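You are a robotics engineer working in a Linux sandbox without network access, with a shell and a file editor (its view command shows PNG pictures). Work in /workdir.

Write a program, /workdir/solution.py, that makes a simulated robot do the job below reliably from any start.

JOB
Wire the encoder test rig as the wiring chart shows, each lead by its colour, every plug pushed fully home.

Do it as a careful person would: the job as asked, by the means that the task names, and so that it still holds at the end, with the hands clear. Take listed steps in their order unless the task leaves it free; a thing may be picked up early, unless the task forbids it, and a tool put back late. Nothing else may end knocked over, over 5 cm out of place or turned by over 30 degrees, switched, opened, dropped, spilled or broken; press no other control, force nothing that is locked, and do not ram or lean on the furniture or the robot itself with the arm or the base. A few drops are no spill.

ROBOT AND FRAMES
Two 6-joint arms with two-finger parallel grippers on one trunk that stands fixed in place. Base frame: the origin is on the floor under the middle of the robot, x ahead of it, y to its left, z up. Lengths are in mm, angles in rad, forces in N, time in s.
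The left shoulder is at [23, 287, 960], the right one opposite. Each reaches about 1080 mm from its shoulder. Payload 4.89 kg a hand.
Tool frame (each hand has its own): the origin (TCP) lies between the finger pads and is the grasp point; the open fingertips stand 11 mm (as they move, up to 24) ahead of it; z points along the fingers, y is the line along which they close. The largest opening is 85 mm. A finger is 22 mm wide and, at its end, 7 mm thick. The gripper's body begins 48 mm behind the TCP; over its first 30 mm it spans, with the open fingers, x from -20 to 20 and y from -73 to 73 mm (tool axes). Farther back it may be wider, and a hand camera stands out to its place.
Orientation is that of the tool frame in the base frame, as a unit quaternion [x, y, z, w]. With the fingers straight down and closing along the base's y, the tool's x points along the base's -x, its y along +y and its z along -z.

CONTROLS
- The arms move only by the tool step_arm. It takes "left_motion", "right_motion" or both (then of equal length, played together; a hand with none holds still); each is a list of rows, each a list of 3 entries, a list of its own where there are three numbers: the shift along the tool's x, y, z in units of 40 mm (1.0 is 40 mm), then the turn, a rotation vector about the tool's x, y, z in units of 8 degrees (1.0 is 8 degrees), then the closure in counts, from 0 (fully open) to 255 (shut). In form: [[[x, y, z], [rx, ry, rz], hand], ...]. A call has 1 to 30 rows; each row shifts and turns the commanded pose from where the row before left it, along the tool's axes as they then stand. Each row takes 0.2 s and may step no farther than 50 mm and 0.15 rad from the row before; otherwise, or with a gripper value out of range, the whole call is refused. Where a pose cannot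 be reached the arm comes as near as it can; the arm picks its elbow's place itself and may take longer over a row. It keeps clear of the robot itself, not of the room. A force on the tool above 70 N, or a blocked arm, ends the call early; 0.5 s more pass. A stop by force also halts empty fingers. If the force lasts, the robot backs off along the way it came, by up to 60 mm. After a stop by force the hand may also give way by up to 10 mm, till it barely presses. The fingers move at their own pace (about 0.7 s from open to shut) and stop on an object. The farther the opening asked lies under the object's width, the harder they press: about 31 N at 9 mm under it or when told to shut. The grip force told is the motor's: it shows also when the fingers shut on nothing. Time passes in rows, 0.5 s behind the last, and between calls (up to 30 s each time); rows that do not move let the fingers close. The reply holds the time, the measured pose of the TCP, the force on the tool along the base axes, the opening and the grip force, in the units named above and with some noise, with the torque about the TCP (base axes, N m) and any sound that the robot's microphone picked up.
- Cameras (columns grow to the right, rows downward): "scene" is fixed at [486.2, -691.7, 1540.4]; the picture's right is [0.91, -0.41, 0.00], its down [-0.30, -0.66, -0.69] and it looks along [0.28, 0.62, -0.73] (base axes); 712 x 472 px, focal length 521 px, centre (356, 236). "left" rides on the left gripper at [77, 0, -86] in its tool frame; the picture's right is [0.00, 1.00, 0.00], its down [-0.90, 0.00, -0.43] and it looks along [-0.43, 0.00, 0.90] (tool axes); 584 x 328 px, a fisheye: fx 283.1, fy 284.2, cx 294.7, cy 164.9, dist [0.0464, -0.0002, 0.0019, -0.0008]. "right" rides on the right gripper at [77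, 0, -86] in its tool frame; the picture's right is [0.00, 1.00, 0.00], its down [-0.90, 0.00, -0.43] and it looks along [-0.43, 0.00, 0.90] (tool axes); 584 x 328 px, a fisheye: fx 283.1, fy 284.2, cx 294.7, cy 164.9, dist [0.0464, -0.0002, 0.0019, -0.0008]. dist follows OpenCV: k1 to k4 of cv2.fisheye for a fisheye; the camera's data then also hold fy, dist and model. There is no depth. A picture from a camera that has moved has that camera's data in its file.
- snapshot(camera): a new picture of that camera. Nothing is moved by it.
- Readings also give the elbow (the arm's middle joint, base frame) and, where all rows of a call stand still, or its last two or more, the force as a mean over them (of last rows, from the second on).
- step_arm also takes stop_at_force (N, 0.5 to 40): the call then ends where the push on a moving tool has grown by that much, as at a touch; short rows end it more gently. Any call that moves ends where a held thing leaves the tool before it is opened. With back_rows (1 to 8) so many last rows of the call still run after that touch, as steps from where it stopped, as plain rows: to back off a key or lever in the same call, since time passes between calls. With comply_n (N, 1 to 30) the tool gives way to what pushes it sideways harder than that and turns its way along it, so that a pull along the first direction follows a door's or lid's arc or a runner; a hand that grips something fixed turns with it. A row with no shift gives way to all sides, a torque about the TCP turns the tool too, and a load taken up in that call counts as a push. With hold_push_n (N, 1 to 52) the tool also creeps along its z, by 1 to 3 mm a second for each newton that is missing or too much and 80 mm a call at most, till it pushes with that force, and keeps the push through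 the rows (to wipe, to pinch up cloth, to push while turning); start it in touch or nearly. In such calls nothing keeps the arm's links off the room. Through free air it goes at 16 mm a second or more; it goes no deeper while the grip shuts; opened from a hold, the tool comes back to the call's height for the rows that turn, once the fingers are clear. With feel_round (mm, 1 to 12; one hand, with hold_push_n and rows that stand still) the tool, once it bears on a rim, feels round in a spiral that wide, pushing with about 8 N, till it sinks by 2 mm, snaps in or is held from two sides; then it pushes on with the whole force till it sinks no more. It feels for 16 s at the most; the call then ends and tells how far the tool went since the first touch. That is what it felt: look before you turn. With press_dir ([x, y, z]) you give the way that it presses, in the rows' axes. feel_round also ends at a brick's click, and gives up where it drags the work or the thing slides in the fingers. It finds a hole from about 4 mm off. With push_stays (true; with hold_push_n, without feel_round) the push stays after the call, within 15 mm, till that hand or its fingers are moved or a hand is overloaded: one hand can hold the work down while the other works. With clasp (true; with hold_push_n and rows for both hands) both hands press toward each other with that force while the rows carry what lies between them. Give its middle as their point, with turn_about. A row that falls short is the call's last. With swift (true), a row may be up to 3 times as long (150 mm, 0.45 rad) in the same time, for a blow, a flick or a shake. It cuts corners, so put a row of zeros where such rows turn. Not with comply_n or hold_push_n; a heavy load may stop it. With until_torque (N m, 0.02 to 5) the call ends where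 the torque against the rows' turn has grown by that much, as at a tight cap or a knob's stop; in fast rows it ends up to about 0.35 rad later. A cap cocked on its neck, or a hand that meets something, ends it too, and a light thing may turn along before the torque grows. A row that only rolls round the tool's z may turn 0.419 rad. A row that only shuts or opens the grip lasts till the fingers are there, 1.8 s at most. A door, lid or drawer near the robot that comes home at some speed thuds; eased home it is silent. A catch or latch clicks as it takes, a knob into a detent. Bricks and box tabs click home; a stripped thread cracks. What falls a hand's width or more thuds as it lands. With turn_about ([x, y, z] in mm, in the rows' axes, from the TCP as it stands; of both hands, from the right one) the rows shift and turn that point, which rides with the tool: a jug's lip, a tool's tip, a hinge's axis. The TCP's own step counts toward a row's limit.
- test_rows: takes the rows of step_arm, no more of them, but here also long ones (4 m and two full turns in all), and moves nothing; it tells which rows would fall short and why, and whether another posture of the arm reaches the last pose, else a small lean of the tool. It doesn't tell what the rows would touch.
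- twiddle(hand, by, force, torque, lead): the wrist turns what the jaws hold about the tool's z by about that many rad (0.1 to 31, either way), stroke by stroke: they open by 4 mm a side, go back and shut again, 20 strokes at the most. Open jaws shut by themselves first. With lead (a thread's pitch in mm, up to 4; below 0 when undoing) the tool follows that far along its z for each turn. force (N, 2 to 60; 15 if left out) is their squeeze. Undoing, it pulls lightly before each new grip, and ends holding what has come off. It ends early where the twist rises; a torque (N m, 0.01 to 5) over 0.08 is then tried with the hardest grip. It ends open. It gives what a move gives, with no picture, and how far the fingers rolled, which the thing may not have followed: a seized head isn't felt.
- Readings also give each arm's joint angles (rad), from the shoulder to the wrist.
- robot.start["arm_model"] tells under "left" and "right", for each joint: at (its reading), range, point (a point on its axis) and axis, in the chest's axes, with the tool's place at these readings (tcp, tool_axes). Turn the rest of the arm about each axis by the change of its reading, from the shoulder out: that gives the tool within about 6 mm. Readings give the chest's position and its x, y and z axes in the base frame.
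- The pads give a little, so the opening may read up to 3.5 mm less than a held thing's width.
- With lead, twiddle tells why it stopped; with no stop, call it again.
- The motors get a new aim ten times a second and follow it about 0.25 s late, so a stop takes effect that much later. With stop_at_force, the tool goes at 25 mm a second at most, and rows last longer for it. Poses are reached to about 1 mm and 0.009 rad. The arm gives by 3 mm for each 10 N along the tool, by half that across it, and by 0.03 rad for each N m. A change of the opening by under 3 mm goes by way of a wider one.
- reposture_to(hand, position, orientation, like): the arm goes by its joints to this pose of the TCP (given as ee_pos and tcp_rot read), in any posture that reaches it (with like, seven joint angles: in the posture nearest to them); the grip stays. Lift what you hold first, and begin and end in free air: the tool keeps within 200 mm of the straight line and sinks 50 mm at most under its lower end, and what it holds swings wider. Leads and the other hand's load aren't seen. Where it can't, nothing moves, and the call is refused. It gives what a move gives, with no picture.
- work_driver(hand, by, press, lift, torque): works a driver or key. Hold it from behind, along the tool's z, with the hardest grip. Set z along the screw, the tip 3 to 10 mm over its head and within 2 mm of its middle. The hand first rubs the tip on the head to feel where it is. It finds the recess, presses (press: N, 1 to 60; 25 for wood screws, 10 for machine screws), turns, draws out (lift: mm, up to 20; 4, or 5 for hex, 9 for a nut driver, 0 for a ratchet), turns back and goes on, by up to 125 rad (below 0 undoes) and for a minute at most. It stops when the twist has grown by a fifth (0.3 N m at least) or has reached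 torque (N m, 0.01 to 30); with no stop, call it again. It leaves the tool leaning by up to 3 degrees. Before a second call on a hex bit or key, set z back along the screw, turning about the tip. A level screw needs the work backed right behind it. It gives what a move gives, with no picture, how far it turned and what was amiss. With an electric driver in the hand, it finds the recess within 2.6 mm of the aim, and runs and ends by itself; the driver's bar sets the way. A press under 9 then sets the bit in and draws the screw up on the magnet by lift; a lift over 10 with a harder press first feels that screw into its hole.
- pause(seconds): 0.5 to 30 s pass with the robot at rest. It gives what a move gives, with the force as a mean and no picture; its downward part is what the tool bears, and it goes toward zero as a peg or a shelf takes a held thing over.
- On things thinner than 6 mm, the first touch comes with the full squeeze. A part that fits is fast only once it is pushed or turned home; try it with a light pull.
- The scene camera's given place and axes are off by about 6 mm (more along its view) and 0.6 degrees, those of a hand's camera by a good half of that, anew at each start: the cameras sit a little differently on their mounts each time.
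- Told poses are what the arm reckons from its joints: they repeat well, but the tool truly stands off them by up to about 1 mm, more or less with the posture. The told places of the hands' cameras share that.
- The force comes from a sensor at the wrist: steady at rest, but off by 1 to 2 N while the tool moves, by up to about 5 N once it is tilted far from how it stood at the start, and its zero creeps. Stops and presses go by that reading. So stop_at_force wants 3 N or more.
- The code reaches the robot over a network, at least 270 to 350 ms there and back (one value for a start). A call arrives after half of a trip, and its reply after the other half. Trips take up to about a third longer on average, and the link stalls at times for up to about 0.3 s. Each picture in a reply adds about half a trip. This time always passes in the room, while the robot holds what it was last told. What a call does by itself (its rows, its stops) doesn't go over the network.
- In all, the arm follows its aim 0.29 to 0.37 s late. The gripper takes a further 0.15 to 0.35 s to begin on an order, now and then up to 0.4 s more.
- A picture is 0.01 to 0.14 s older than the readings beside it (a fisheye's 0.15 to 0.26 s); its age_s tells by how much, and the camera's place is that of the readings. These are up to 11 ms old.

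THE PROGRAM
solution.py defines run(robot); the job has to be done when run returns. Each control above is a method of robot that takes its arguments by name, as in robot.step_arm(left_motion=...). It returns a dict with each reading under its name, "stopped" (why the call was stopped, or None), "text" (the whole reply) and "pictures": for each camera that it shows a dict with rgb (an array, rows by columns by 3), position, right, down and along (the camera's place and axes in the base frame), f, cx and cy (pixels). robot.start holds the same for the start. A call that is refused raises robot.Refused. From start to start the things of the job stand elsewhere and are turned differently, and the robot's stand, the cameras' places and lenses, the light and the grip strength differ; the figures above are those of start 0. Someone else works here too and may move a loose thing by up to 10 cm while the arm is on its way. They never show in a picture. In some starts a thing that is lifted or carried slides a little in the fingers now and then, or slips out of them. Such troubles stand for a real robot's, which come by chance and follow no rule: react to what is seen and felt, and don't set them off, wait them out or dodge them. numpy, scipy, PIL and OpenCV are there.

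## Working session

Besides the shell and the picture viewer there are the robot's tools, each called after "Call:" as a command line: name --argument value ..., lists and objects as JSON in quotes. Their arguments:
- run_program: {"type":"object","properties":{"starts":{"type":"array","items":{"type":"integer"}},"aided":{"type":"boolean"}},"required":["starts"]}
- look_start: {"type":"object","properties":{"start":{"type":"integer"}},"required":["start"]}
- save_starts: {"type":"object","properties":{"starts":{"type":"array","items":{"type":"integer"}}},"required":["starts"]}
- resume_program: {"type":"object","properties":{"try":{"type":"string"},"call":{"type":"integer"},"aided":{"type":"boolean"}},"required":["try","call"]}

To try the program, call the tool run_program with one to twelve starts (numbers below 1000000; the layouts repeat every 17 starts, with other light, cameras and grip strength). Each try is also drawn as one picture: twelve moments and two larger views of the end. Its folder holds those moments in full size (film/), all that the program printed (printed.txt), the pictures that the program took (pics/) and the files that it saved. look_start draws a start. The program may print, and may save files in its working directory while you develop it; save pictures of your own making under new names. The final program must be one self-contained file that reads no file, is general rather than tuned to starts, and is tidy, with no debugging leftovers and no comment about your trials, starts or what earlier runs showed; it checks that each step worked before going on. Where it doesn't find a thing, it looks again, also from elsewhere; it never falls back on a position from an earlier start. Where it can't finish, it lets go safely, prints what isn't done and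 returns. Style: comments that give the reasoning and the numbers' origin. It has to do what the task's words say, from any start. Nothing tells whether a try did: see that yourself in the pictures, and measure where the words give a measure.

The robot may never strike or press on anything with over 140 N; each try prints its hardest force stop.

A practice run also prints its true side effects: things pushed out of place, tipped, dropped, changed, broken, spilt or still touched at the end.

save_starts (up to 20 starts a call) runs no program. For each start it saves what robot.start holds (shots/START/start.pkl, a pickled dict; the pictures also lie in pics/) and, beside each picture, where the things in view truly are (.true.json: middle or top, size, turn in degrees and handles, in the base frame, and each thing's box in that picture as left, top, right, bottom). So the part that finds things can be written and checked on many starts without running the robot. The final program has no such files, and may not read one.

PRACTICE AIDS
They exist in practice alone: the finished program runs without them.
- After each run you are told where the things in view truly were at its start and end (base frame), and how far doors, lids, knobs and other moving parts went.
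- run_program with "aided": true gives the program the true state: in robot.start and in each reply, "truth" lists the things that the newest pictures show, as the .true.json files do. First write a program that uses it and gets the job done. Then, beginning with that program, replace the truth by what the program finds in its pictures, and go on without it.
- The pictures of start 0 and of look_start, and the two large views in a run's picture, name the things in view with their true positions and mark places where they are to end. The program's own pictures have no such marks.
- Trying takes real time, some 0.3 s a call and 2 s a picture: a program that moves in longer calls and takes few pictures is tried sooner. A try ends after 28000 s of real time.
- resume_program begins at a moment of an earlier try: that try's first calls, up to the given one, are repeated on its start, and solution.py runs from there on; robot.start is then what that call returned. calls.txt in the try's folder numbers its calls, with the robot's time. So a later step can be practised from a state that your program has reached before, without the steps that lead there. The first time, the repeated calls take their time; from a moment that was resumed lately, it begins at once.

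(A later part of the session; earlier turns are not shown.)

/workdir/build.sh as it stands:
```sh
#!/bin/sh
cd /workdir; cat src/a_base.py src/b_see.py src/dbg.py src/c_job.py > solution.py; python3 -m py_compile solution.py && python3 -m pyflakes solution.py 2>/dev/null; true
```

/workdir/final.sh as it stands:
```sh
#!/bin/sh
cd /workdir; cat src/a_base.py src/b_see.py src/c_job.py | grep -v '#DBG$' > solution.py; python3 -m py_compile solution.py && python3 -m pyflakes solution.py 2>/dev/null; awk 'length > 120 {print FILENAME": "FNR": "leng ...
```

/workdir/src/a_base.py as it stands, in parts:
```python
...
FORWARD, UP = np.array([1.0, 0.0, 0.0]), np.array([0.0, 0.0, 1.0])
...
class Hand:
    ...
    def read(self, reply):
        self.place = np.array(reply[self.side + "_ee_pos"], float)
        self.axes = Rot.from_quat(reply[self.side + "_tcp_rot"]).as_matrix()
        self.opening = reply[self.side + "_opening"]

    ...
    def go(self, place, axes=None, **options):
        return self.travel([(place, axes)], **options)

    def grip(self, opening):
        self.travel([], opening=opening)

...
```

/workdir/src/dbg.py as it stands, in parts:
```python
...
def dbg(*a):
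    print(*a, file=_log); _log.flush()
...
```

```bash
        return np.all((points[:, 0] < self.middle[0] - 6) | (points[:, 2] > self.table + BOX_HEIGHT + 12))

    def can_lift(self, plug):
        return plug.free and self.clears_boxes(easy(plug.pose), BY_BODY)

    # ---- Surveying

    def survey(self):
        """Finds the sockets, reads the chart and maps the bench. Returns what went wrong, if anything did."""
        views = []
        for x, y, tilt in [(600, 200, 0.35), (560, 230, 0.55), (680, 200, 0.25)]:  # high over any bench
            for hand in self.hands:
                hand.go(np.array([x, hand.sign * y, 1000.0]), hand_axes(0, tilt), opening=85, rest=2)
                views.append(hand.look())
            self.middle = find_row(views)
            if self.middle is not None:
                break
        else:
            return "the instruments were not found"
        self.table = self.middle[2] - SOCKET_HEIGHT
        for hand in self.hands:
            if not any(self.gauge(hand, attempt) for attempt in range(3)):
                return "the %s camera could not be matched to the sockets" % hand.side
            self.middle, self.table = hand.sockets.mean(0), hand.table
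            for back, aside, tilt in [(90, 30, 1.0), (120, 0, 0.9), (70, 60, 1.1)]:  # these face the chart
                if self.wiring is None:
                    dbg_tag('chart')  #DBG
                    self.approach(hand, self.middle + [-back, hand.sign * aside, 230], hand_axes(0, tilt), 85)
                    self.wiring = read_chart(hand.look(), self.middle)
            self.overview(self.middle[1] + hand.sign * 200, hand)
        return None if self.wiring else "the wiring chart could not be read"

    def gauge(self, hand, attempt):
        """Calibrates a hand on its half of the row, from views that differ in distance, side, yaw and tilt."""
        dbg_tag('cal')  #DBG
        centre = self.middle + [0, hand.sign * (130 + 20 * attempt), 0]
        views = []
        for offset, yaw, tilt in [((-150, 0, 130), 0, 0.3), ((-70, 80, 85), 0, TILT), ((-70, -80, 85), 0, TILT),
                                  ((-70, 0, 85), 0.7, TILT), ((-70, 0, 85), -0.7, TILT), ((-90, 0, 85), 0, 0.7),
                                  ((-80, 0, 85), 0, -0.1)]:
            self.approach(hand, centre + offset, hand_axes(yaw, tilt), 85)
            views.append(hand.look())
        touch = self.feel_bench(hand, centre, views)
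        dbg_tag('gap')  #DBG
        state = None if touch is None else calibrate(views, hand.look(), self.middle, touch)
        if state is None:
            return False
        hand.fix, hand.sockets, hand.table = state[:6], row_points(state[6:]), touch[2]
        return True

    def feel_bench(self, hand, centre, views):
        """Touches the two barest spots near the sockets. The lower counts, in case one finger met a lead."""
        sheet = Sheet(centre[:2] - [130, 150], centre[:2] + [-5, 150], self.table + 4, 1.0)
        for view in views[::-1]:
            sheet.paint(view, True)
        room = ndimage.distance_transform_edt((sheet.maps.max(0) < 0.65) & (sheet.seen > 0))
        spots = [centre + [-depth, y, 0] for depth in (35, 60, 90) for y in range(-100, 101, 10)]
        touches = []
        for _ in range(2):
            # 28 mm of room are plenty for the nearly shut fingers; beyond that the nearer spot wins.
            spot = max(spots, key=lambda p: min(sheet.at(room, p)[0], 28) - np.linalg.norm(p - centre) / 40)
            spots = [p for p in spots if np.linalg.norm(p - spot) > 24]
            self.approach(hand, spot + 25 * UP, hand_axes(), 13)
            if not hand.go(spot - 25 * UP, step=3, stop_at_force=TOUCH):
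                touches.append(hand.place - tip_drop(TILT) * UP)
            hand.go(hand.place + 20 * UP, rest=2)
        dbg('touches', touches)  #DBG
        return min(touches, key=lambda p: p[2], default=None)

    def overview(self, y, hand=None, offset=(-130, 0, 275), tilt=-0.12):
        """Paints the map round y. From the usual offset a picture spans the bench from its edge to the sockets."""
        hand = hand or self.hands_for(y)[0]
        dbg_tag('top')  #DBG
        self.approach(hand, np.array([self.middle[0], y, self.table]) + offset, hand_axes(0, tilt), 85)
        view = hand.look()
        if self.sheet is None:
            self.edge = find_edge(view, self.middle)
            dbg('edge', self.middle[0] - self.edge)  #DBG
            self.sheet = Sheet((self.edge + 5, self.middle[1] - 540), self.middle[:2] + [70, 540], self.table + 6, 1.0)
        # Beyond 300 mm the picture is coarse and slanted, and only better than none.
        aside = np.abs(self.sheet.points[..., 1] - y)
        wanted = (aside < 300) | ((aside < 380) & (self.sheet.seen == 0))
        self.sheet.paint(view, wanted & self.in_sight(view, self.sheet.points))
        self.viewed = y

    def search(self, colour):
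        """Looks again for a missing plug: closely in front of its sockets, then from all along the bench."""
        self.tries["search", colour] += 1
        count = self.tries["search", colour]
        dbg('SEARCH', colour, count)  #DBG
        if count == 1:
            self.overview(np.mean(self.socket_ys(colour)), offset=(-30, 0, 190), tilt=0)
            return
        for aside in (-250, 250, 0) if count == 2 else (330, 110, -110, -330):
            self.overview(self.middle[1] + aside, offset=(-130 - 15 * (count % 2), 0, 250))

    def find_plugs(self, colour):
        """A lead's loose plugs on the map, from left to right."""
        seated = [j for j in self.wiring[colour] if j in self.seated]
        # Bends of cable match a plug's shape by about 0.6. Such weak matches count only once looking again has
        # shown nothing better; the near picture before each grip has the last word.
        poses = self.sheet.plugs(colour, 0.68 if self.tries["search", colour] < 2 else 0.5)
        poses = [p for p in poses if abs(p[1] - self.middle[1]) < 450
                 and not any(self.depth(p) < 35 and abs(p[1] - self.socket_y(j)) < 30 for j in seated)]
        plugs = [Plug(self.sheet, colour, p) for p in poses[:2 - len(seated)]]
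        for plug in plugs:
            plug.free &= not self.is_spoilt(plug.pose)
            if seated and abs(plug.pose[2]) > 1.7:  # it points backwards, and could be turned round either way
                plug.unwind(seated[0] == self.wiring[colour][0])
        return sorted(plugs, key=lambda plug: -plug.y)

    def is_spoilt(self, pose):
        return any(np.linalg.norm(pose[:2] - p[:2]) < 9 for p in self.spoilt)

    # ---- Choosing the next move

    def first_end(self, colour, plugs):
        """The plug to put in next and its socket, or None if the lead lies too far away.

        The left plug goes to the left socket and the right one to the right. The plug that stays has to be on its
        own side of that socket, or the loop would cross itself, and within the cable's length of it, or it would be
        dragged along. About 130 to the side leaves it the most room.
        """
        sockets = self.open_sockets(colour)
        if len(plugs) == 1:
            return plugs[0], min(sockets, key=lambda j: abs(self.socket_y(j) - plugs[0].y))
        options = []
        for plug, other, j, side in zip(plugs, plugs[::-1], sockets, (1, -1)):
            aside = side * (self.socket_y(j) - other.y)
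            if aside > 40 and np.hypot(aside, self.depth(other.pose) - 37) < 280:  # a seated plug stands out by 37
                options.append((abs(aside - 130) + 300 * (not plug.free), plug, j))
        return min(options, key=lambda option: option[0])[1:] if options else None

    def stepping(self, colour, plugs):
        """The plug to lay ahead, and at which y, so that the other one can then go into its socket."""
        left, right = self.socket_ys(colour)
        return (plugs[0], right + 125) if left + right > plugs[0].y + plugs[1].y else (plugs[1], left - 125)

    def in_front(self, plugs):
        """Whether a finished loop could reach one of these plugs; the deepest reaches to about 165."""
        return any(self.depth(p.pose) < 178 for p in plugs)

    def hinders(self, colour, other, leads):
        """Whether the other lead lies on this one, hems it in, or would be buried under its finished loop."""
        if not self.in_front(leads[other]) or self.tries["draw", colour, other] >= 3:
            return False
        left, right = self.socket_ys(colour)
        points = np.vstack([np.vstack([placed(p.pose, OUTLINE[:, :5]), p.cable[:, :2]]) for p in leads[other]])
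        between = (points[:, 1] > right - 20) & (points[:, 1] < left + 20)
        return (np.any(between & (self.depth(points.T) < loop_depth(left - right)))
                or any(other in p.under or other in p.blockers for p in leads[colour]))

    def next_lead(self, leads):
        """The colour to work on and the colours in its way, from the order that needs the fewest extra moves."""
        hindered = {(a, b) for a, b in itertools.permutations(leads, 2) if self.hinders(a, b, leads)}
        drawing = {c: 1 + 0.6 * any(p.under for p in plugs) for c, plugs in leads.items()}
        awkward, urgency = Counter(), {}  # the cost of taking a before b, and of putting a off by one place
        for a, plugs in leads.items():
            way = abs(np.mean([p.y for p in plugs]) - np.mean(self.socket_ys(a)))
            # A lead that is begun gets finished, and one that keeps failing lets the others go first. On a tie the
            # lead in work stays, and near leads go before far ones.
            urgency[a] = (10 * (len(self.open_sockets(a)) == 1) - 3 * (self.tries["fail", a] // 4)
                          + 0.3 * (a == self.current) - way / 2000)
            for b in set(leads) - {a}:
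                awkward[a, b] += 2 * (any(b in p.blockers for p in plugs) and not self.in_front(leads[b]))
                awkward[a, b] += 2.5 * any(b in p.under for p in plugs)
                if len(plugs) == 2 and way > 100:  # a would be walked across b
                    plug, y = self.stepping(a, plugs)
                    awkward[a, b] += 0.7 * any(min(y, plug.y) - 30 < p.y < max(y, plug.y) + 30 for p in leads[b])

        def cost(order):
            pairs = list(itertools.combinations(order, 2))
            return (sum(drawing[b] for b in {b for a, b in pairs if (a, b) in hindered})
                    + sum(awkward[pair] for pair in pairs) + sum(n * urgency[c] for n, c in enumerate(order)))

        order = min(itertools.permutations(leads), key=cost)
        dbg('  order', order, round(cost(order), 2), sorted(hindered))  #DBG
        return order[0], [b for b in order if (order[0], b) in hindered]

    def may_try(self, limit, *what):
        self.tries[what] += 1
        return self.tries[what] <= limit

    def work_on(self, colour, obstacles, leads):
        """Makes the one most pressing move for a lead, and tells whether it worked."""
        for plug in sum(leads.values(), []):
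            if plug.pose[0] < self.edge + 35 and self.may_try(3, "rescue", plug.colour):  # it could slide off
                return self.shift(plug, leads, plug.y)
        for plug, other, pivot, side in self.find_hooks([colour] + obstacles, leads):
            target = self.unhooked(plug, other, pivot, side, leads)
            if target is not None and self.may_try(3, "unhook", plug.colour):
                return self.carry(plug, BY_BODY, plug.pose, target)
        # Drawing a lead out from under a loose one would drag that one to the edge. It waits till the upper lead
        # is plugged in and holds fast.
        for other in obstacles:
            if not any(c in leads for p in leads[other] for c in p.under):
                self.tries["draw", colour, other] += 1
                return self.draw_back(min(leads[other], key=lambda p: self.depth(p.pose)), leads)
        for plug in leads[colour]:
            if set(plug.under) - set(leads) and self.in_front([plug]) and self.may_try(5, "draw", colour):
                return self.draw_back(plug, leads)
        choice = self.first_end(colour, leads[colour])
        if choice is None:
            plug, y = self.stepping(colour, leads[colour])
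            return self.shift(plug, leads, y)
        plug, j = choice
        if plug.free and abs(plug.pose[2]) < 2.6 and self.clears_boxes(plug.pose, TO_INSERT):  # 2.6: the wrist's end
            hand = self.hand_to_carry(grip_place(plug.pose, TO_INSERT, self.table), hand_axes(plug.pose[2]),
                                      self.middle + [-15, ROW[j], 20], hand_axes())
            if hand:
                return self.connect(hand, plug, j)
        return self.set_free(plug, j, leads)

    def set_free(self, plug, j, leads):
        """Lays a plug that can't be taken for plugging where it can.

        A neighbour that lies on it would ride along, so every second time the neighbour is lifted off instead,
        towards the side on which its own cable lies.
        """
        neighbours = [p for c in plug.blockers - {plug.colour} for p in leads.get(c, [])]
        self.tries["part", plug.colour] += bool(neighbours)
        if neighbours and self.tries["part", plug.colour] % 2 == 0:
            other = min(neighbours, key=lambda p: np.linalg.norm(p.pose[:2] - plug.pose[:2]))
            dbg('PART', plug.colour, 'from', other.colour)  #DBG
            return self.shift(other, leads, other.y + 80 * np.sign(other.cable[:, 1].mean() - plug.y), stay=True)
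        return self.shift(plug, leads, plug.y + np.clip(self.socket_y(j) - plug.y, -50, 50), stay=True)

    # ---- Moving leads on the bench

    def crowding(self, colour):
        """A cost for laying a plug at a pose: by how much other leads come nearer than the fingers need, 16 + 10."""
        room = ndimage.distance_transform_edt(self.sheet.others(colour) < 0.6)

        def cost(pose):
            lack = 26 - self.sheet.at(room, np.maximum(placed(pose, OUTLINE), self.sheet.low))
            return lack.clip(0) @ [0.3, 0.6, 1, 1, 1, 0.4]  # most weight on the body

        return cost

    def pinches(self, plug):
        """The steps of a cable at which it can be pinched: plainly seen, fairly straight and with room round it."""
        own = self.sheet.at(self.sheet.layer(plug.colour), plug.cable)
        return [k for k, pose in enumerate(plug.cable)
                if 4 <= k < len(own) - 2 and own[k - 2:k + 3].min() > 0.4 and pose[0] > self.edge + 18
                and abs(wrap(plug.cable[k + 2, 2] - plug.cable[k - 2, 2])) < 0.8
                and not self.is_spoilt(pose) and self.clears_boxes(easy(pose), BY_CABLE)
                and not self.sheet.blockers(plug.colour, pose, BY_CABLE)]

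    def find_hooks(self, colours, leads):
        """Leads of which each lies over the other, so that neither can be lifted off.

        A plug whose cable passes over the other lead before it first passes under something (the pivot) can be
        lifted back across. Gives each such plug, the other colour, the pivot and the side to swing to.
        """
        hooks = []
        for plug, other in itertools.permutations(sum(leads.values(), []), 2):
            if (plug.colour in other.under and other.colour in plug.under
                    and {plug.colour, other.colour} & set(colours) and self.can_lift(plug)):
                pivot, below = min(steps[0] for steps in plug.covered.values()), other.covered[plug.colour]
                gaps = np.linalg.norm(plug.path[:max(pivot - 20, 0), None] - other.path[below], axis=-1)
                for i, k in np.argwhere(gaps < 3)[:1]:
                    own, strand = plug.direction(i), other.direction(below[k])
                    side = np.sign(own @ strand) * np.sign(own[0] * strand[1] - own[1] * strand[0])
                    hooks.append((plug, other.colour, pivot, side))
        return sorted(hooks, key=lambda hook: hook[2])

    def unhooked(self, plug, other, pivot, side, leads):
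        """A roomy pose, a small swing about the pivot away, at which the plug's end no longer crosses the other."""
        crowding, strand = self.crowding(plug.colour), self.sheet.spread(self.sheet.sure[other], 4)
        centre = plug.path[pivot]
        arm = np.vstack([placed(plug.pose, OUTLINE), plug.path[:int(0.7 * pivot)]]) - centre
        options = []
        for angle in side * np.arange(0.2, 1.3, 0.05):
            pose = np.r_[placed(np.r_[centre, angle], plug.pose[:2] - centre), plug.pose[2] + angle]
            if (self.sheet.at(strand, placed(np.r_[centre, angle], arm.T)).max() < 0.5 and self.depth(pose) > 45
                    and all(np.linalg.norm(pose[:2] - p.pose[:2]) > 28 for p in leads[plug.colour])):
                options.append((crowding(pose) + 15 * abs(angle), pose))
        dbg('UNHOOK', plug.colour, plug.pose, 'from', other, 'pivot', pivot, min(options, key=lambda o: o[0]) if options else None)  #DBG
        return min(options, key=lambda option: option[0])[1] if options else None

    def draw_back(self, plug, leads):
        """Draws a lead by its cable towards the parking depth, low enough to slide out from under other leads."""
        colour = plug.colour
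        plugs, pinches = leads[colour], self.pinches(plug)
        if not pinches:
            return self.shift(plug, leads, plug.y, pinching=False)
        # From the cable's middle (step 29) both plugs follow. A single one is drawn from just behind what covers it.
        best = 29 if len(plugs) == 2 else max([3, *plug.under.values()]) + 4
        k = min(pinches, key=lambda k: abs(k - best))
        moved = plugs if k >= 20 else [plug]
        # The loop may hang over the edge while its plugs stay 45 on the bench. A far plug follows by about a third.
        distance = min([max(PARKING - self.depth(plug.pose), 25)]
                       + [(p.pose[0] - self.edge - 45) / (1 if p in moved else 0.35) for p in plugs])
        crowding = self.crowding(colour)
        towards = np.sign(np.mean(self.socket_ys(colour)) - np.mean([p.y for p in plugs]))
        ys = np.concatenate([p.cable[:, 1] for p in moved])

        def in_wake(aside):
            return [p for c in leads if c != colour for p in leads[c] if p.pose[0] < plug.pose[0]
                    and ys.min() + min(aside, 0) - 12 < p.y < ys.max() + max(aside, 0) + 12]

        def cost(aside):
            # The draw may slant: to find room, to miss other plugs and, least of all, to near its own sockets.
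            outside = any(abs(p.y + aside - self.middle[1]) > max(SIDE_LIMIT, abs(p.y - self.middle[1])) for p in moved)
            return (sum(crowding(p.pose + [-distance, 0.8 * aside, 0]) for p in moved) + 25 * len(in_wake(aside))
                    - 0.15 * towards * aside + 100 * outside)

        aside = min(np.linspace(-0.5, 0.5, 11) * distance, key=cost)
        # Plugs that may be swept or carried along must stay on the bench too.
        riders = [p for c in leads if any(c in own.under for own in plugs) for p in leads[c]]
        allowed = min([distance] + [p.pose[0] - self.edge - 30 for p in in_wake(aside) + riders])
        dbg('DRAW', colour, plug.pose, 'k', k, 'by', distance, aside, allowed)  #DBG
        if allowed < 12:
            return not plug.under and self.shift(plug, leads, plug.y, pinching=False)
        pose = easy(plug.cable[k])
        return self.transfer(colour, pose, BY_CABLE, pose + np.array([-distance, aside, 0]) * allowed / distance, 11)

    def shift(self, plug, leads, y, stay=False, pinching=True):
        """Lays a plug down in a roomy place near y: at the parking depth or, with stay, near its present depth."""
        colour = plug.colour
        if self.can_lift(plug):
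            grip, held = BY_BODY, plug.pose
        else:
            pinches = self.pinches(plug) if pinching else []
            if not pinches:
                return self.make_room(plug, leads)
            if pinches[0] > 12 and self.in_front([plug]):  # from over 60 mm back a cable can only pull its plug
                return self.draw_back(plug, leads)
            grip, held = BY_CABLE, plug.cable[pinches[0]]
        loose = [p.pose[:2] for p in leads[colour] if p is not plug]
        fast = [(self.middle[0] - 14, self.socket_y(j)) for j in self.wiring[colour] if j in self.seated]
        partner = np.array((loose + fast + [plug.pose[:2]])[0])
        reach = 255 if fast else 400  # a seated plug must not be tugged; a loose one may follow a little
        side = np.sign(plug.y - partner[1])
        crowding = self.crowding(colour)
        wished = np.clip(self.depth(plug.pose), 110, PARKING) if stay else PARKING - 5

        def cost(pose):
            return (crowding(pose) + 0.1 * abs(self.depth(pose) - wished) + 0.25 * abs(pose[1] - y)
                    + 3 * max(0, np.linalg.norm(pose[:2] - partner) - reach)
                    + 3 * max(0, abs(pose[1] - self.middle[1]) - SIDE_LIMIT)
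                    + max(0, 45 - side * (pose[1] - partner[1]))  # the two ends must not change sides
                    + 40 * (stay and np.linalg.norm(pose[:2] - plug.pose[:2]) < 20))

        # The plug is turned away from its partner, as the springy cable would turn it anyway.
        target = min((np.array([self.middle[0] - depth, y + dy, np.clip((y + dy - partner[1]) / 400, -0.7, 0.7)])
                      for depth in range(90, 226, 15) for dy in range(-100, 101, 10)), key=cost)
        dbg('SHIFT', colour, plug.pose, 'to', target, 'wish', wished, y, grip, 'cost', cost(target))  #DBG
        return self.carry(plug, grip, held, target)

    def make_room(self, plug, leads):
        """For a plug that offers no hold at all: moves the free plugs of the leads round it away, in turn."""
        dbg('NUDGE', plug.colour)  #DBG
        self.spoilt.clear()
        others = [p for c in [*sorted(plug.blockers), *plug.under, plug.colour] for p in leads.get(c, [])
                  if p is not plug and self.can_lift(p)]
        if not others:
            return False
        self.tries["room"] += 1
        other = others[self.tries["room"] % len(others)]
        return self.shift(other, leads, other.y + 70 * np.sign(other.y - plug.y), stay=True)

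    def carry(self, plug, grip, held, target):
        """Brings a plug to a target pose by the hold at held, high enough to pass over a plug lying on a cable."""
        turn = np.clip(target[2] - plug.pose[2], -1.5, 1.5)  # what the wrist can always do in one go
        start = easy(held, turn)
        goal = np.r_[placed(np.r_[target[:2], turn], held[:2] - plug.pose[:2]), start[2] + turn]
        return self.transfer(plug.colour, start, grip, goal, 28, reverse=abs(wrap(start[2] - held[2])) > 1)

    def transfer(self, colour, start, grip, goal, lift, reverse=False):
        """Grips a lead at one pose and sets it down at another, or where it snags."""
        place, target = (grip_place(pose, grip, self.table) for pose in (start, goal))
        axes = hand_axes(goal[2], 0)
        hand = self.hand_to_carry(place, hand_axes(start[2], 0), target, axes)
        if hand is None or self.grasp(hand, colour, start, grip, reverse) is None:
            self.spoilt.append(start)
            return False
        target[2] = level = hand.place[2]
        hand.travel([(hand.place + lift * UP, None), (target + lift * UP, axes)], step=10, rest=0, stop_at_force=SNAG)
        self.set_down(hand, level + 0.5, grip)
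        self.spoilt.clear()
        return True

    def grasp(self, hand, colour, pose, grip, reverse=False):
        """Takes a plug or cable near a pose (reverse: with its pin to the back), after a near look at it.

        Returns where the plug's middle then lies in the tool's frame, or None with the hand empty and lifted.
        """
        dbg_tag('near ' + colour)  #DBG
        above = grip_place(pose, grip, hand.table) + 68 * UP  # from here the camera sees past the fingertips
        if not self.approach(hand, above, hand_axes(pose[2], grip.tilt), grip.opening):
            return None
        sheet = Sheet(pose[:2] - 60, pose[:2] + 60, hand.table + grip.width / 2, 0.5)
        view = hand.look()
        sheet.paint(view, self.in_sight(view, sheet.points))
        if grip is BY_CABLE:
            least, (score, found) = 0.4, sheet.fit_cable(colour, pose)
        else:
            least, (score, found) = 0.72, sheet.fit_plug(colour, pose + [0, 0, np.pi * reverse])
        found[2] = pose[2] + wrap(2 * (found[2] - pose[2])) / 2
        # The hand's own shadow can pass for a lead, so only leads that the map shows nearby count as in the way.
        blockers = [c for c in sheet.blockers(colour, found, grip)
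                    if self.sheet.at(self.sheet.spread(self.sheet.sure[c], 30), found)]
        dbg('  near', round(score, 2), found - pose, blockers)  #DBG
        self.sheet.forget(colour, pose, 30)
        if score < least or np.linalg.norm(found[:2] - pose[:2]) > 15 or blockers:
            return None
        place, axes = grip_place(found, grip, hand.table), hand_axes(found[2], grip.tilt)
        hand.go(place + 22 * UP, axes)
        hand.travel([(place + 17 * UP, axes), (place - 4 * UP, None)], step=3, stop_at_force=TOUCH)
        dbg('  touch', round(hand.place[2] - place[2], 2))  #DBG
        if hand.place[2] - place[2] < 1.5:  # any higher, and a finger stands on a lead
            hand.go(hand.place + 0.5 * UP, opening=0, rest=3)
            if grip.width - 3.2 < hand.opening < grip.width + 1.2:  # the pads give; two leads would read wider
                self.sheet.forget(colour, pose, 250)
                middle = np.r_[found[:2], hand.place[2] - 0.3 - tip_drop(grip.tilt) + 6]
                return hand.axes.T @ (middle - hand.place) * [1, 0, 1]  # the fingers centre it sideways
        dbg('  BADGRIP', hand.opening)  #DBG
        self.release(hand, grip)
        return None

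    def set_down(self, hand, level, grip):
        hand.go(np.r_[hand.place[:2], level], step=4, rest=0, stop_at_force=TOUCH)
        self.release(hand, grip)

    @staticmethod
    def release(hand, grip):
        hand.grip(grip.opening + 1)
        hand.go(hand.place + 30 * UP, step=15, rest=0)

    # ---- Plugging in

    def connect(self, hand, plug, j):
        """Takes a plug to its socket and pushes it in. If that fails, the plug is laid back on the bench."""
        dbg('CONNECT', plug.colour, SOCKETS[j], hand.side, plug.pose)  #DBG
        self.spoilt.append(plug.pose)
        held = self.grasp(hand, plug.colour, plug.pose, TO_INSERT)
        if held is None:
            return False
        origin, origin_axes = hand.place, hand.axes
        mouth = hand.sockets[j] - 28 * FORWARD - hand_axes() @ held  # the TCP's place with the pin's tip at the hole
        # The plug travels over the finished leads and comes down in front of its socket. It first goes forward,
        # which gives its cable slack for the way across.
        clear = np.array([max(origin[0], self.middle[0] - 160), origin[1], origin[2] + 40])
        arrived = hand.travel([(origin + 15 * UP, None), (clear, None), (mouth + [-28, 0, 28], hand_axes()),
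                               (mouth - 6 * FORWARD, None)], step=12, rest=2, stop_at_force=SNAG)
        dbg_fault(self, hand, j)  #DBG
        if arrived and hand.opening > HOLDS_PLUG and self.insert(hand, j, mouth):
            self.seated.add(j)
            self.spoilt.clear()
            self.release(hand, TO_INSERT)
            return True
        dbg('  FAILED', arrived, hand.opening)  #DBG
        if hand.opening > HOLDS_PLUG:
            hand.travel([(hand.place + [-25, 0, 20], None), (clear, origin_axes), (origin + 15 * UP, None)],
                        step=12, rest=0, stop_at_force=SNAG)
            self.set_down(hand, origin[2], TO_INSERT)
        else:
            self.release(hand, TO_INSERT)
        return False

    def insert(self, hand, j, mouth):
        """Pushes the held plug into its socket, feeling round for the hole if need be.

        A socket's spring takes about 9 N and snaps audibly. The plug slides in the fingers at about 20 N, so the
        pushes stop between the two.
        """
        dbg_tag('mouth')  #DBG
        # The empty sockets nearby show the sideways error that the arm has in this posture.
        view = hand.look()
        rings = [(s, find_ring(view, s, 4)) for s in hand.sockets if abs(s[1] - mouth[1]) < 125]
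        errors = [ring[1] - s[1] for s, ring in rings if ring is not None]
        dbg('  rings', np.array(errors))  #DBG
        mouth = mouth + [0, np.median(errors) if errors else 0, 0]
        # The aims lie less than two catching radii apart. They go upwards first: a plug that has turned between
        # the pads misses in height.
        for dy, dz in [(0, 0), (0, 2.3), (0, 4.6), (0, -2.3), (2, 1.2), (-2, 1.2), (2, -1.2), (-2, -1.2), (0, 6.9)]:
            aim = mouth + [0, dy, dz]
            hand.go(aim - 4 * FORWARD, hand_axes(), step=6)
            hand.travel([(aim - 2.5 * FORWARD, hand_axes()), (aim + 24 * FORWARD, None)], step=3, stop_at_force=13)
            snapped = "snap" in hand.heard
            dbg('  depth', hand.place - mouth, snapped)  #DBG
            if hand.opening < HOLDS_PLUG:
                return False
            if snapped or (hand.place[0] - mouth[0] > 4 and self.is_caught(hand)):
                if not (self.push_home(hand) or snapped):
                    # The pin is wedged at a slant. A new grip lets the socket straighten it.
                    hand.grip(TO_INSERT.opening)
                    hand.go(np.r_[hand.place[0], mouth[1:]], hand_axes(), opening=0, rest=3)
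                    if hand.opening > HOLDS_PLUG:
                        self.push_home(hand)
                    dbg('  REGRIP depth2', hand.place - mouth, hand.opening, "snap" in hand.heard)  #DBG
                return hand.opening > HOLDS_PLUG
            hand.go(np.r_[mouth[0] - 4, hand.place[1:]], step=6, rest=0)
        return False

    @staticmethod
    def is_caught(hand):
        """A pin in its hole resists a step to the side; one on the panel slides."""
        before = hand.place
        caught = not hand.go(before + [0, 3.5, 0], step=1, stop_at_force=TOUCH)
        dbg('  CAUGHT', caught, hand.place - before)  #DBG
        hand.go(before)
        return caught

    @staticmethod
    def push_home(hand):
        """Pushes on by up to a pin's length, and tells whether the socket snapped."""
        hand.go(hand.place + 14 * FORWARD, step=2, stop_at_force=15)
        return "snap" in hand.heard

    # ---- Checking

    def press(self, hand, j):
        """Presses a seated plug home and returns how far it then stands out; inf if its shoulder wasn't felt.

        Fingers 8.5 apart pass the strain relief and meet the rear of the body, so nothing can slide and their place
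        tells the plug's.
        """
        x, y, z = hand.sockets[j]
        # The fingers' front edges are at the shoulder of a plug that is home (28 + 11 - 3), 9 under its axis.
        home = grip_place((x - 36, y, 0), TO_INSERT, z - 9)
        self.approach(hand, home + [-8, 0, 30], hand_axes(), TO_INSERT.opening)
        hand.go(home - 8 * FORWARD, hand_axes(), step=3, stop_at_force=6)
        hand.grip(8.5)
        proud = np.inf
        if hand.opening > HOLDS_PLUG + 1:  # it stands out so far that the fingers have met its body
            hand.grip(0)
            self.push_home(hand)
        elif not hand.go(home + 13 * FORWARD, step=2, stop_at_force=20):
            proud = home[0] - hand.place[0]
        dbg('  press', SOCKETS[j], hand.side, 'proud', round(proud, 2), 'z', round(hand.place[2] - home[2], 2), hand.opening, hand.heard)  #DBG
        self.release(hand, TO_INSERT)
        return proud

    def is_empty(self, hand, j):
        dbg_tag('empty')  #DBG
        self.approach(hand, hand.sockets[j] + [-70, 0, 85], hand_axes(), 85)
        return find_ring(hand.look(), hand.sockets[j], 4) is not None

    def press_all(self, sockets):
        """Work on other leads can tug a plug back, so each is pressed again. One that came out is loose again."""
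        for j in sorted(sockets)[::self.active.sign]:
            hand = self.hands[bool(self.socket_y(j) < 0)]
            self.felt[j] = hand, self.press(hand, j)
            if self.felt[j][1] == np.inf and self.is_empty(hand, j):
                dbg('EMPTY', j)  #DBG
                self.seated.remove(j)
                self.overview(self.socket_y(j))

    def is_home(self, j, tolerance):
        """Compares a plug with the others that the same hand pressed, which cancels the arm's give and its errors."""
        hand, proud = self.felt.get(j, (None, np.inf))
        peers = [p for h, p in self.felt.values() if h is hand and p < np.inf]
        return proud < np.inf and proud - np.median(peers) < tolerance

    def not_home(self):
        if self.wiring is None:
            return ["all plugs"]
        # A plug that is only held by the socket's catch stands out by over 2 mm.
        return ["%s in %s" % (c, SOCKETS[j]) for c, js in self.wiring.items() for j in js if not self.is_home(j, 1.3)]

    # ---- The whole job

    def wire(self):
        """Looks and moves by turns till no plug is loose. Tidy leads take about 25 rounds."""
        looks = 0
        for _ in range(90):
            leads = {c: self.find_plugs(c) for c in self.wiring if self.open_sockets(c)}
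            dbg_map(self, sum(leads.values(), []))  #DBG
            lost = [c for c in leads if len(leads[c]) < len(self.open_sockets(c)) and self.tries["search", c] < 3]
            if lost:
                self.search(lost[0])
                continue
            leads = {c: plugs for c, plugs in leads.items() if plugs and self.tries["fail", c] < 12}
            if not leads:
                return
            self.current, obstacles = self.next_lead(leads)
            ys = [p.y for p in leads[self.current]] + self.socket_ys(self.current)
            centre = (min(ys) + max(ys)) / 2
            # A move is planned on a fresh picture from nearby, unless each new picture favours another lead.
            looks += 1
            if abs(centre - self.viewed) < 110 or looks > 2:
                looks = 0
                if not self.work_on(self.current, obstacles, leads):
                    self.tries["fail", self.current] += 1
                if not self.open_sockets(self.current):
                    centre = (centre + self.viewed) / 2
            self.overview(centre)

    def complete(self):
        """Does the job. Returns what kept it from beginning, if anything did."""
        trouble = self.survey()
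        if trouble:
            return trouble
        for _ in range(3):
            before = set(self.seated)
            self.wire()
            # After new wiring all plugs are pressed, else only those that stood out by more than the arm's scatter.
            self.press_all([j for j in self.seated if self.seated - before or not self.is_home(j, 0.7)])
        return None

    def finish(self):
        """Sets down whatever is still held, and takes both hands clear."""
        for hand in self.hands:
            if hand.closure == 255:
                self.set_down(hand, self.table + TIP_AHEAD, TO_INSERT)
            self.park(hand)


def run(robot):
    job = Job(robot)
    try:
        trouble = job.complete()
    except robot.Refused as refusal:
        trouble = "the robot refused a move (%s)" % refusal
    job.finish()
    if trouble:
        print("Stopped early: %s." % trouble)
    missing = job.not_home()
    print("Not done: %s." % ", ".join(missing) if missing else "All twelve plugs are home.")
EOF
cat >> src/dbg.py <<'EOF'
def dbg_fault(job, hand, j):
    pass


EOF
cat > final.sh <<'EOF'
#!/bin/sh
cd /workdir; cat src/a_base.py src/b_see.py src/c_job.py | grep -v '#DBG$' > solution.py; python3 -m py_compile solution.py && python3 -m pyflakes solution.py 2>/dev/null; awk 'length > 120 {print FILENAME": "FNR": "length}' solution.py; grep -n -i "dbg" solution.py; wc -l solution.py
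EOF
chmod +x final.sh; ./final.sh; cat t20.py | head -60
```

```text
1248 solution.py
exec(open('t9.py').read())
from collections import Counter
def dbg_tag(t): pass
def dbg_map(*a): pass
exec(open('src/c_job.py').read())
def replay(run,upto):
    V=ds.load(run); job=Job.__new__(Job); job.sheet=None; n=-1; out=[]
    for v in V:
        if v['tag']!='top': continue
        job.middle=v['sockets'].mean(0); job.table=v['table']; view=mkview(v); y=v['place'][1]
        if job.sheet is None:
            job.edge=find_edge(view,job.middle); job.sheet=Sheet((job.edge + 5, job.middle[1] - 540), job.middle[:2] + [70, 540], job.table + 6, 1.0)
        aside = np.abs(job.sheet.points[..., 1] - y)
        job.sheet.paint(view, ((aside < 300) | ((aside < 380) & (job.sheet.seen == 0))) & job.in_sight(view, job.sheet.points))
        if n>=0: yield n,job
        n+=1
        if n>upto: return
if __name__=='__main__':
  ims=[]
  for run in sys.argv[1:]:
    for n,job in replay(run,0):
        sh=job.sheet
        P=[Plug(sh,c,p) for c in COLOURS for _,p in sh.plugs(c,0.68)[:2]]
        path=lambda p: ndimage.zoom(np.vstack([p.pose, p.cable])[:, :2], (5, 1), order=1)
        done=[]
        for a,b in itertools.combinations(P,2):
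            if a.colour==b.colour: continue
            A,B=path(a),path(b); D=np.linalg.norm(A[:,None]-B,axis=-1); d=D.min(1)
            lab,m=ndimage.label(d<2.5)
            for l in range(1,m+1):
                ii=np.nonzero(lab==l)[0]; i=ii[d[ii].argmin()]; j=D[i].argmin()
                if any(np.linalg.norm(A[i]-q)<8 for q in done) or A[i,0]<sh.low[0]+3: continue
                done.append(A[i])
                sa=slice(max(ii[0]-3,0),ii[-1]+4); jj=D[ii].argmin(1); sb=slice(max(jj.min()-3,0),jj.max()+4)
                oa=sh.at(sh.layer(a.colour),A[sa]); ob=sh.at(sh.layer(b.colour),B[sb])
                ca=(sh.at(sh.layer(b.colour),A[sa])-oa).max(); cb=(sh.at(sh.layer(a.colour),B[sb])-ob).max()
                print(len(ims),run[9:],a.colour,i//5,b.colour,j//5,'len',len(ii),'min own %.2f %.2f cover %.2f %.2f'%(oa.min(),ob.min(),ca,cb))
                c=np.int32(A[i]-sh.low); im=np.pad(np.uint8(sh.rgb[...,::-1]),((20,20),(20,20),(0,0)))[c[0]:c[0]+40,c[1]:c[1]+40]
                ims.append(im)
  cv2.imwrite('v/a.png',mont(ims,14,3.3))
```

```bash
cd /workdir && python3 - <<'EOF'
import re
p='src/c_job.py'; s=open(p).read()
def rep(a,b):
    global s
    assert s.count(a)==1,(a,s.count(a)); s=s.replace(a,b)
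rep("""        # The fingers' front edges are at the shoulder of a plug that is home (28 + 11 - 3), 9 under its axis.
""","""        # At home the shoulder is 28 from the socket, and so are the fingers' front edges for a grip at 28 + 11 - 3.
        # Their tips reach 9 under the plug's axis.
""")
rep("The hand's own shadow can pass for a lead, so only leads that the map shows nearby count as in the way.","Shadows and gleams can pass for black or white, so only leads that the map shows nearby count as in the way.")
rep("""        # Bends of cable match a plug's shape by about 0.6. Such weak matches count only once looking again has
        # shown nothing better; the near picture before each grip has the last word.
""","""        # A plug matches by 0.75 or more, a tight bend of cable by up to 0.7. Weak matches count only once looking
        # again has shown nothing better; the near picture before each grip has the last word.
""")
rep("dbg_fault(self, hand, j)","dbg_fault(self, hand, j, mouth)")
open(p,'w').write(s)
p='src/dbg.py'; s=open(p).read()
rep("""def dbg_fault(job, hand, j):
    pass
""","""FAULTS = True
_rng = []
def dbg_fault(job, hand, j, mouth):
    if not FAULTS: return
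    if not _rng: _rng.append(np.random.default_rng(int(abs(job.middle[1]) * 1000)))
    u = _rng[0].random()
    if u < 0.2:
        dbg('  FAULT drop'); hand.grip(19); hand.go(hand.place + 4 * UP, rest=3); hand.grip(0)
    elif u < 0.4:
        d = _rng[0].uniform(-1, 1, 3) * [5, 0.5, 3.5]; mouth += d; dbg('  FAULT aim', d)
""")
open(p,'w').write(s)
EOF
./final.sh; ./build.sh
```

```text
1249 solution.py
```

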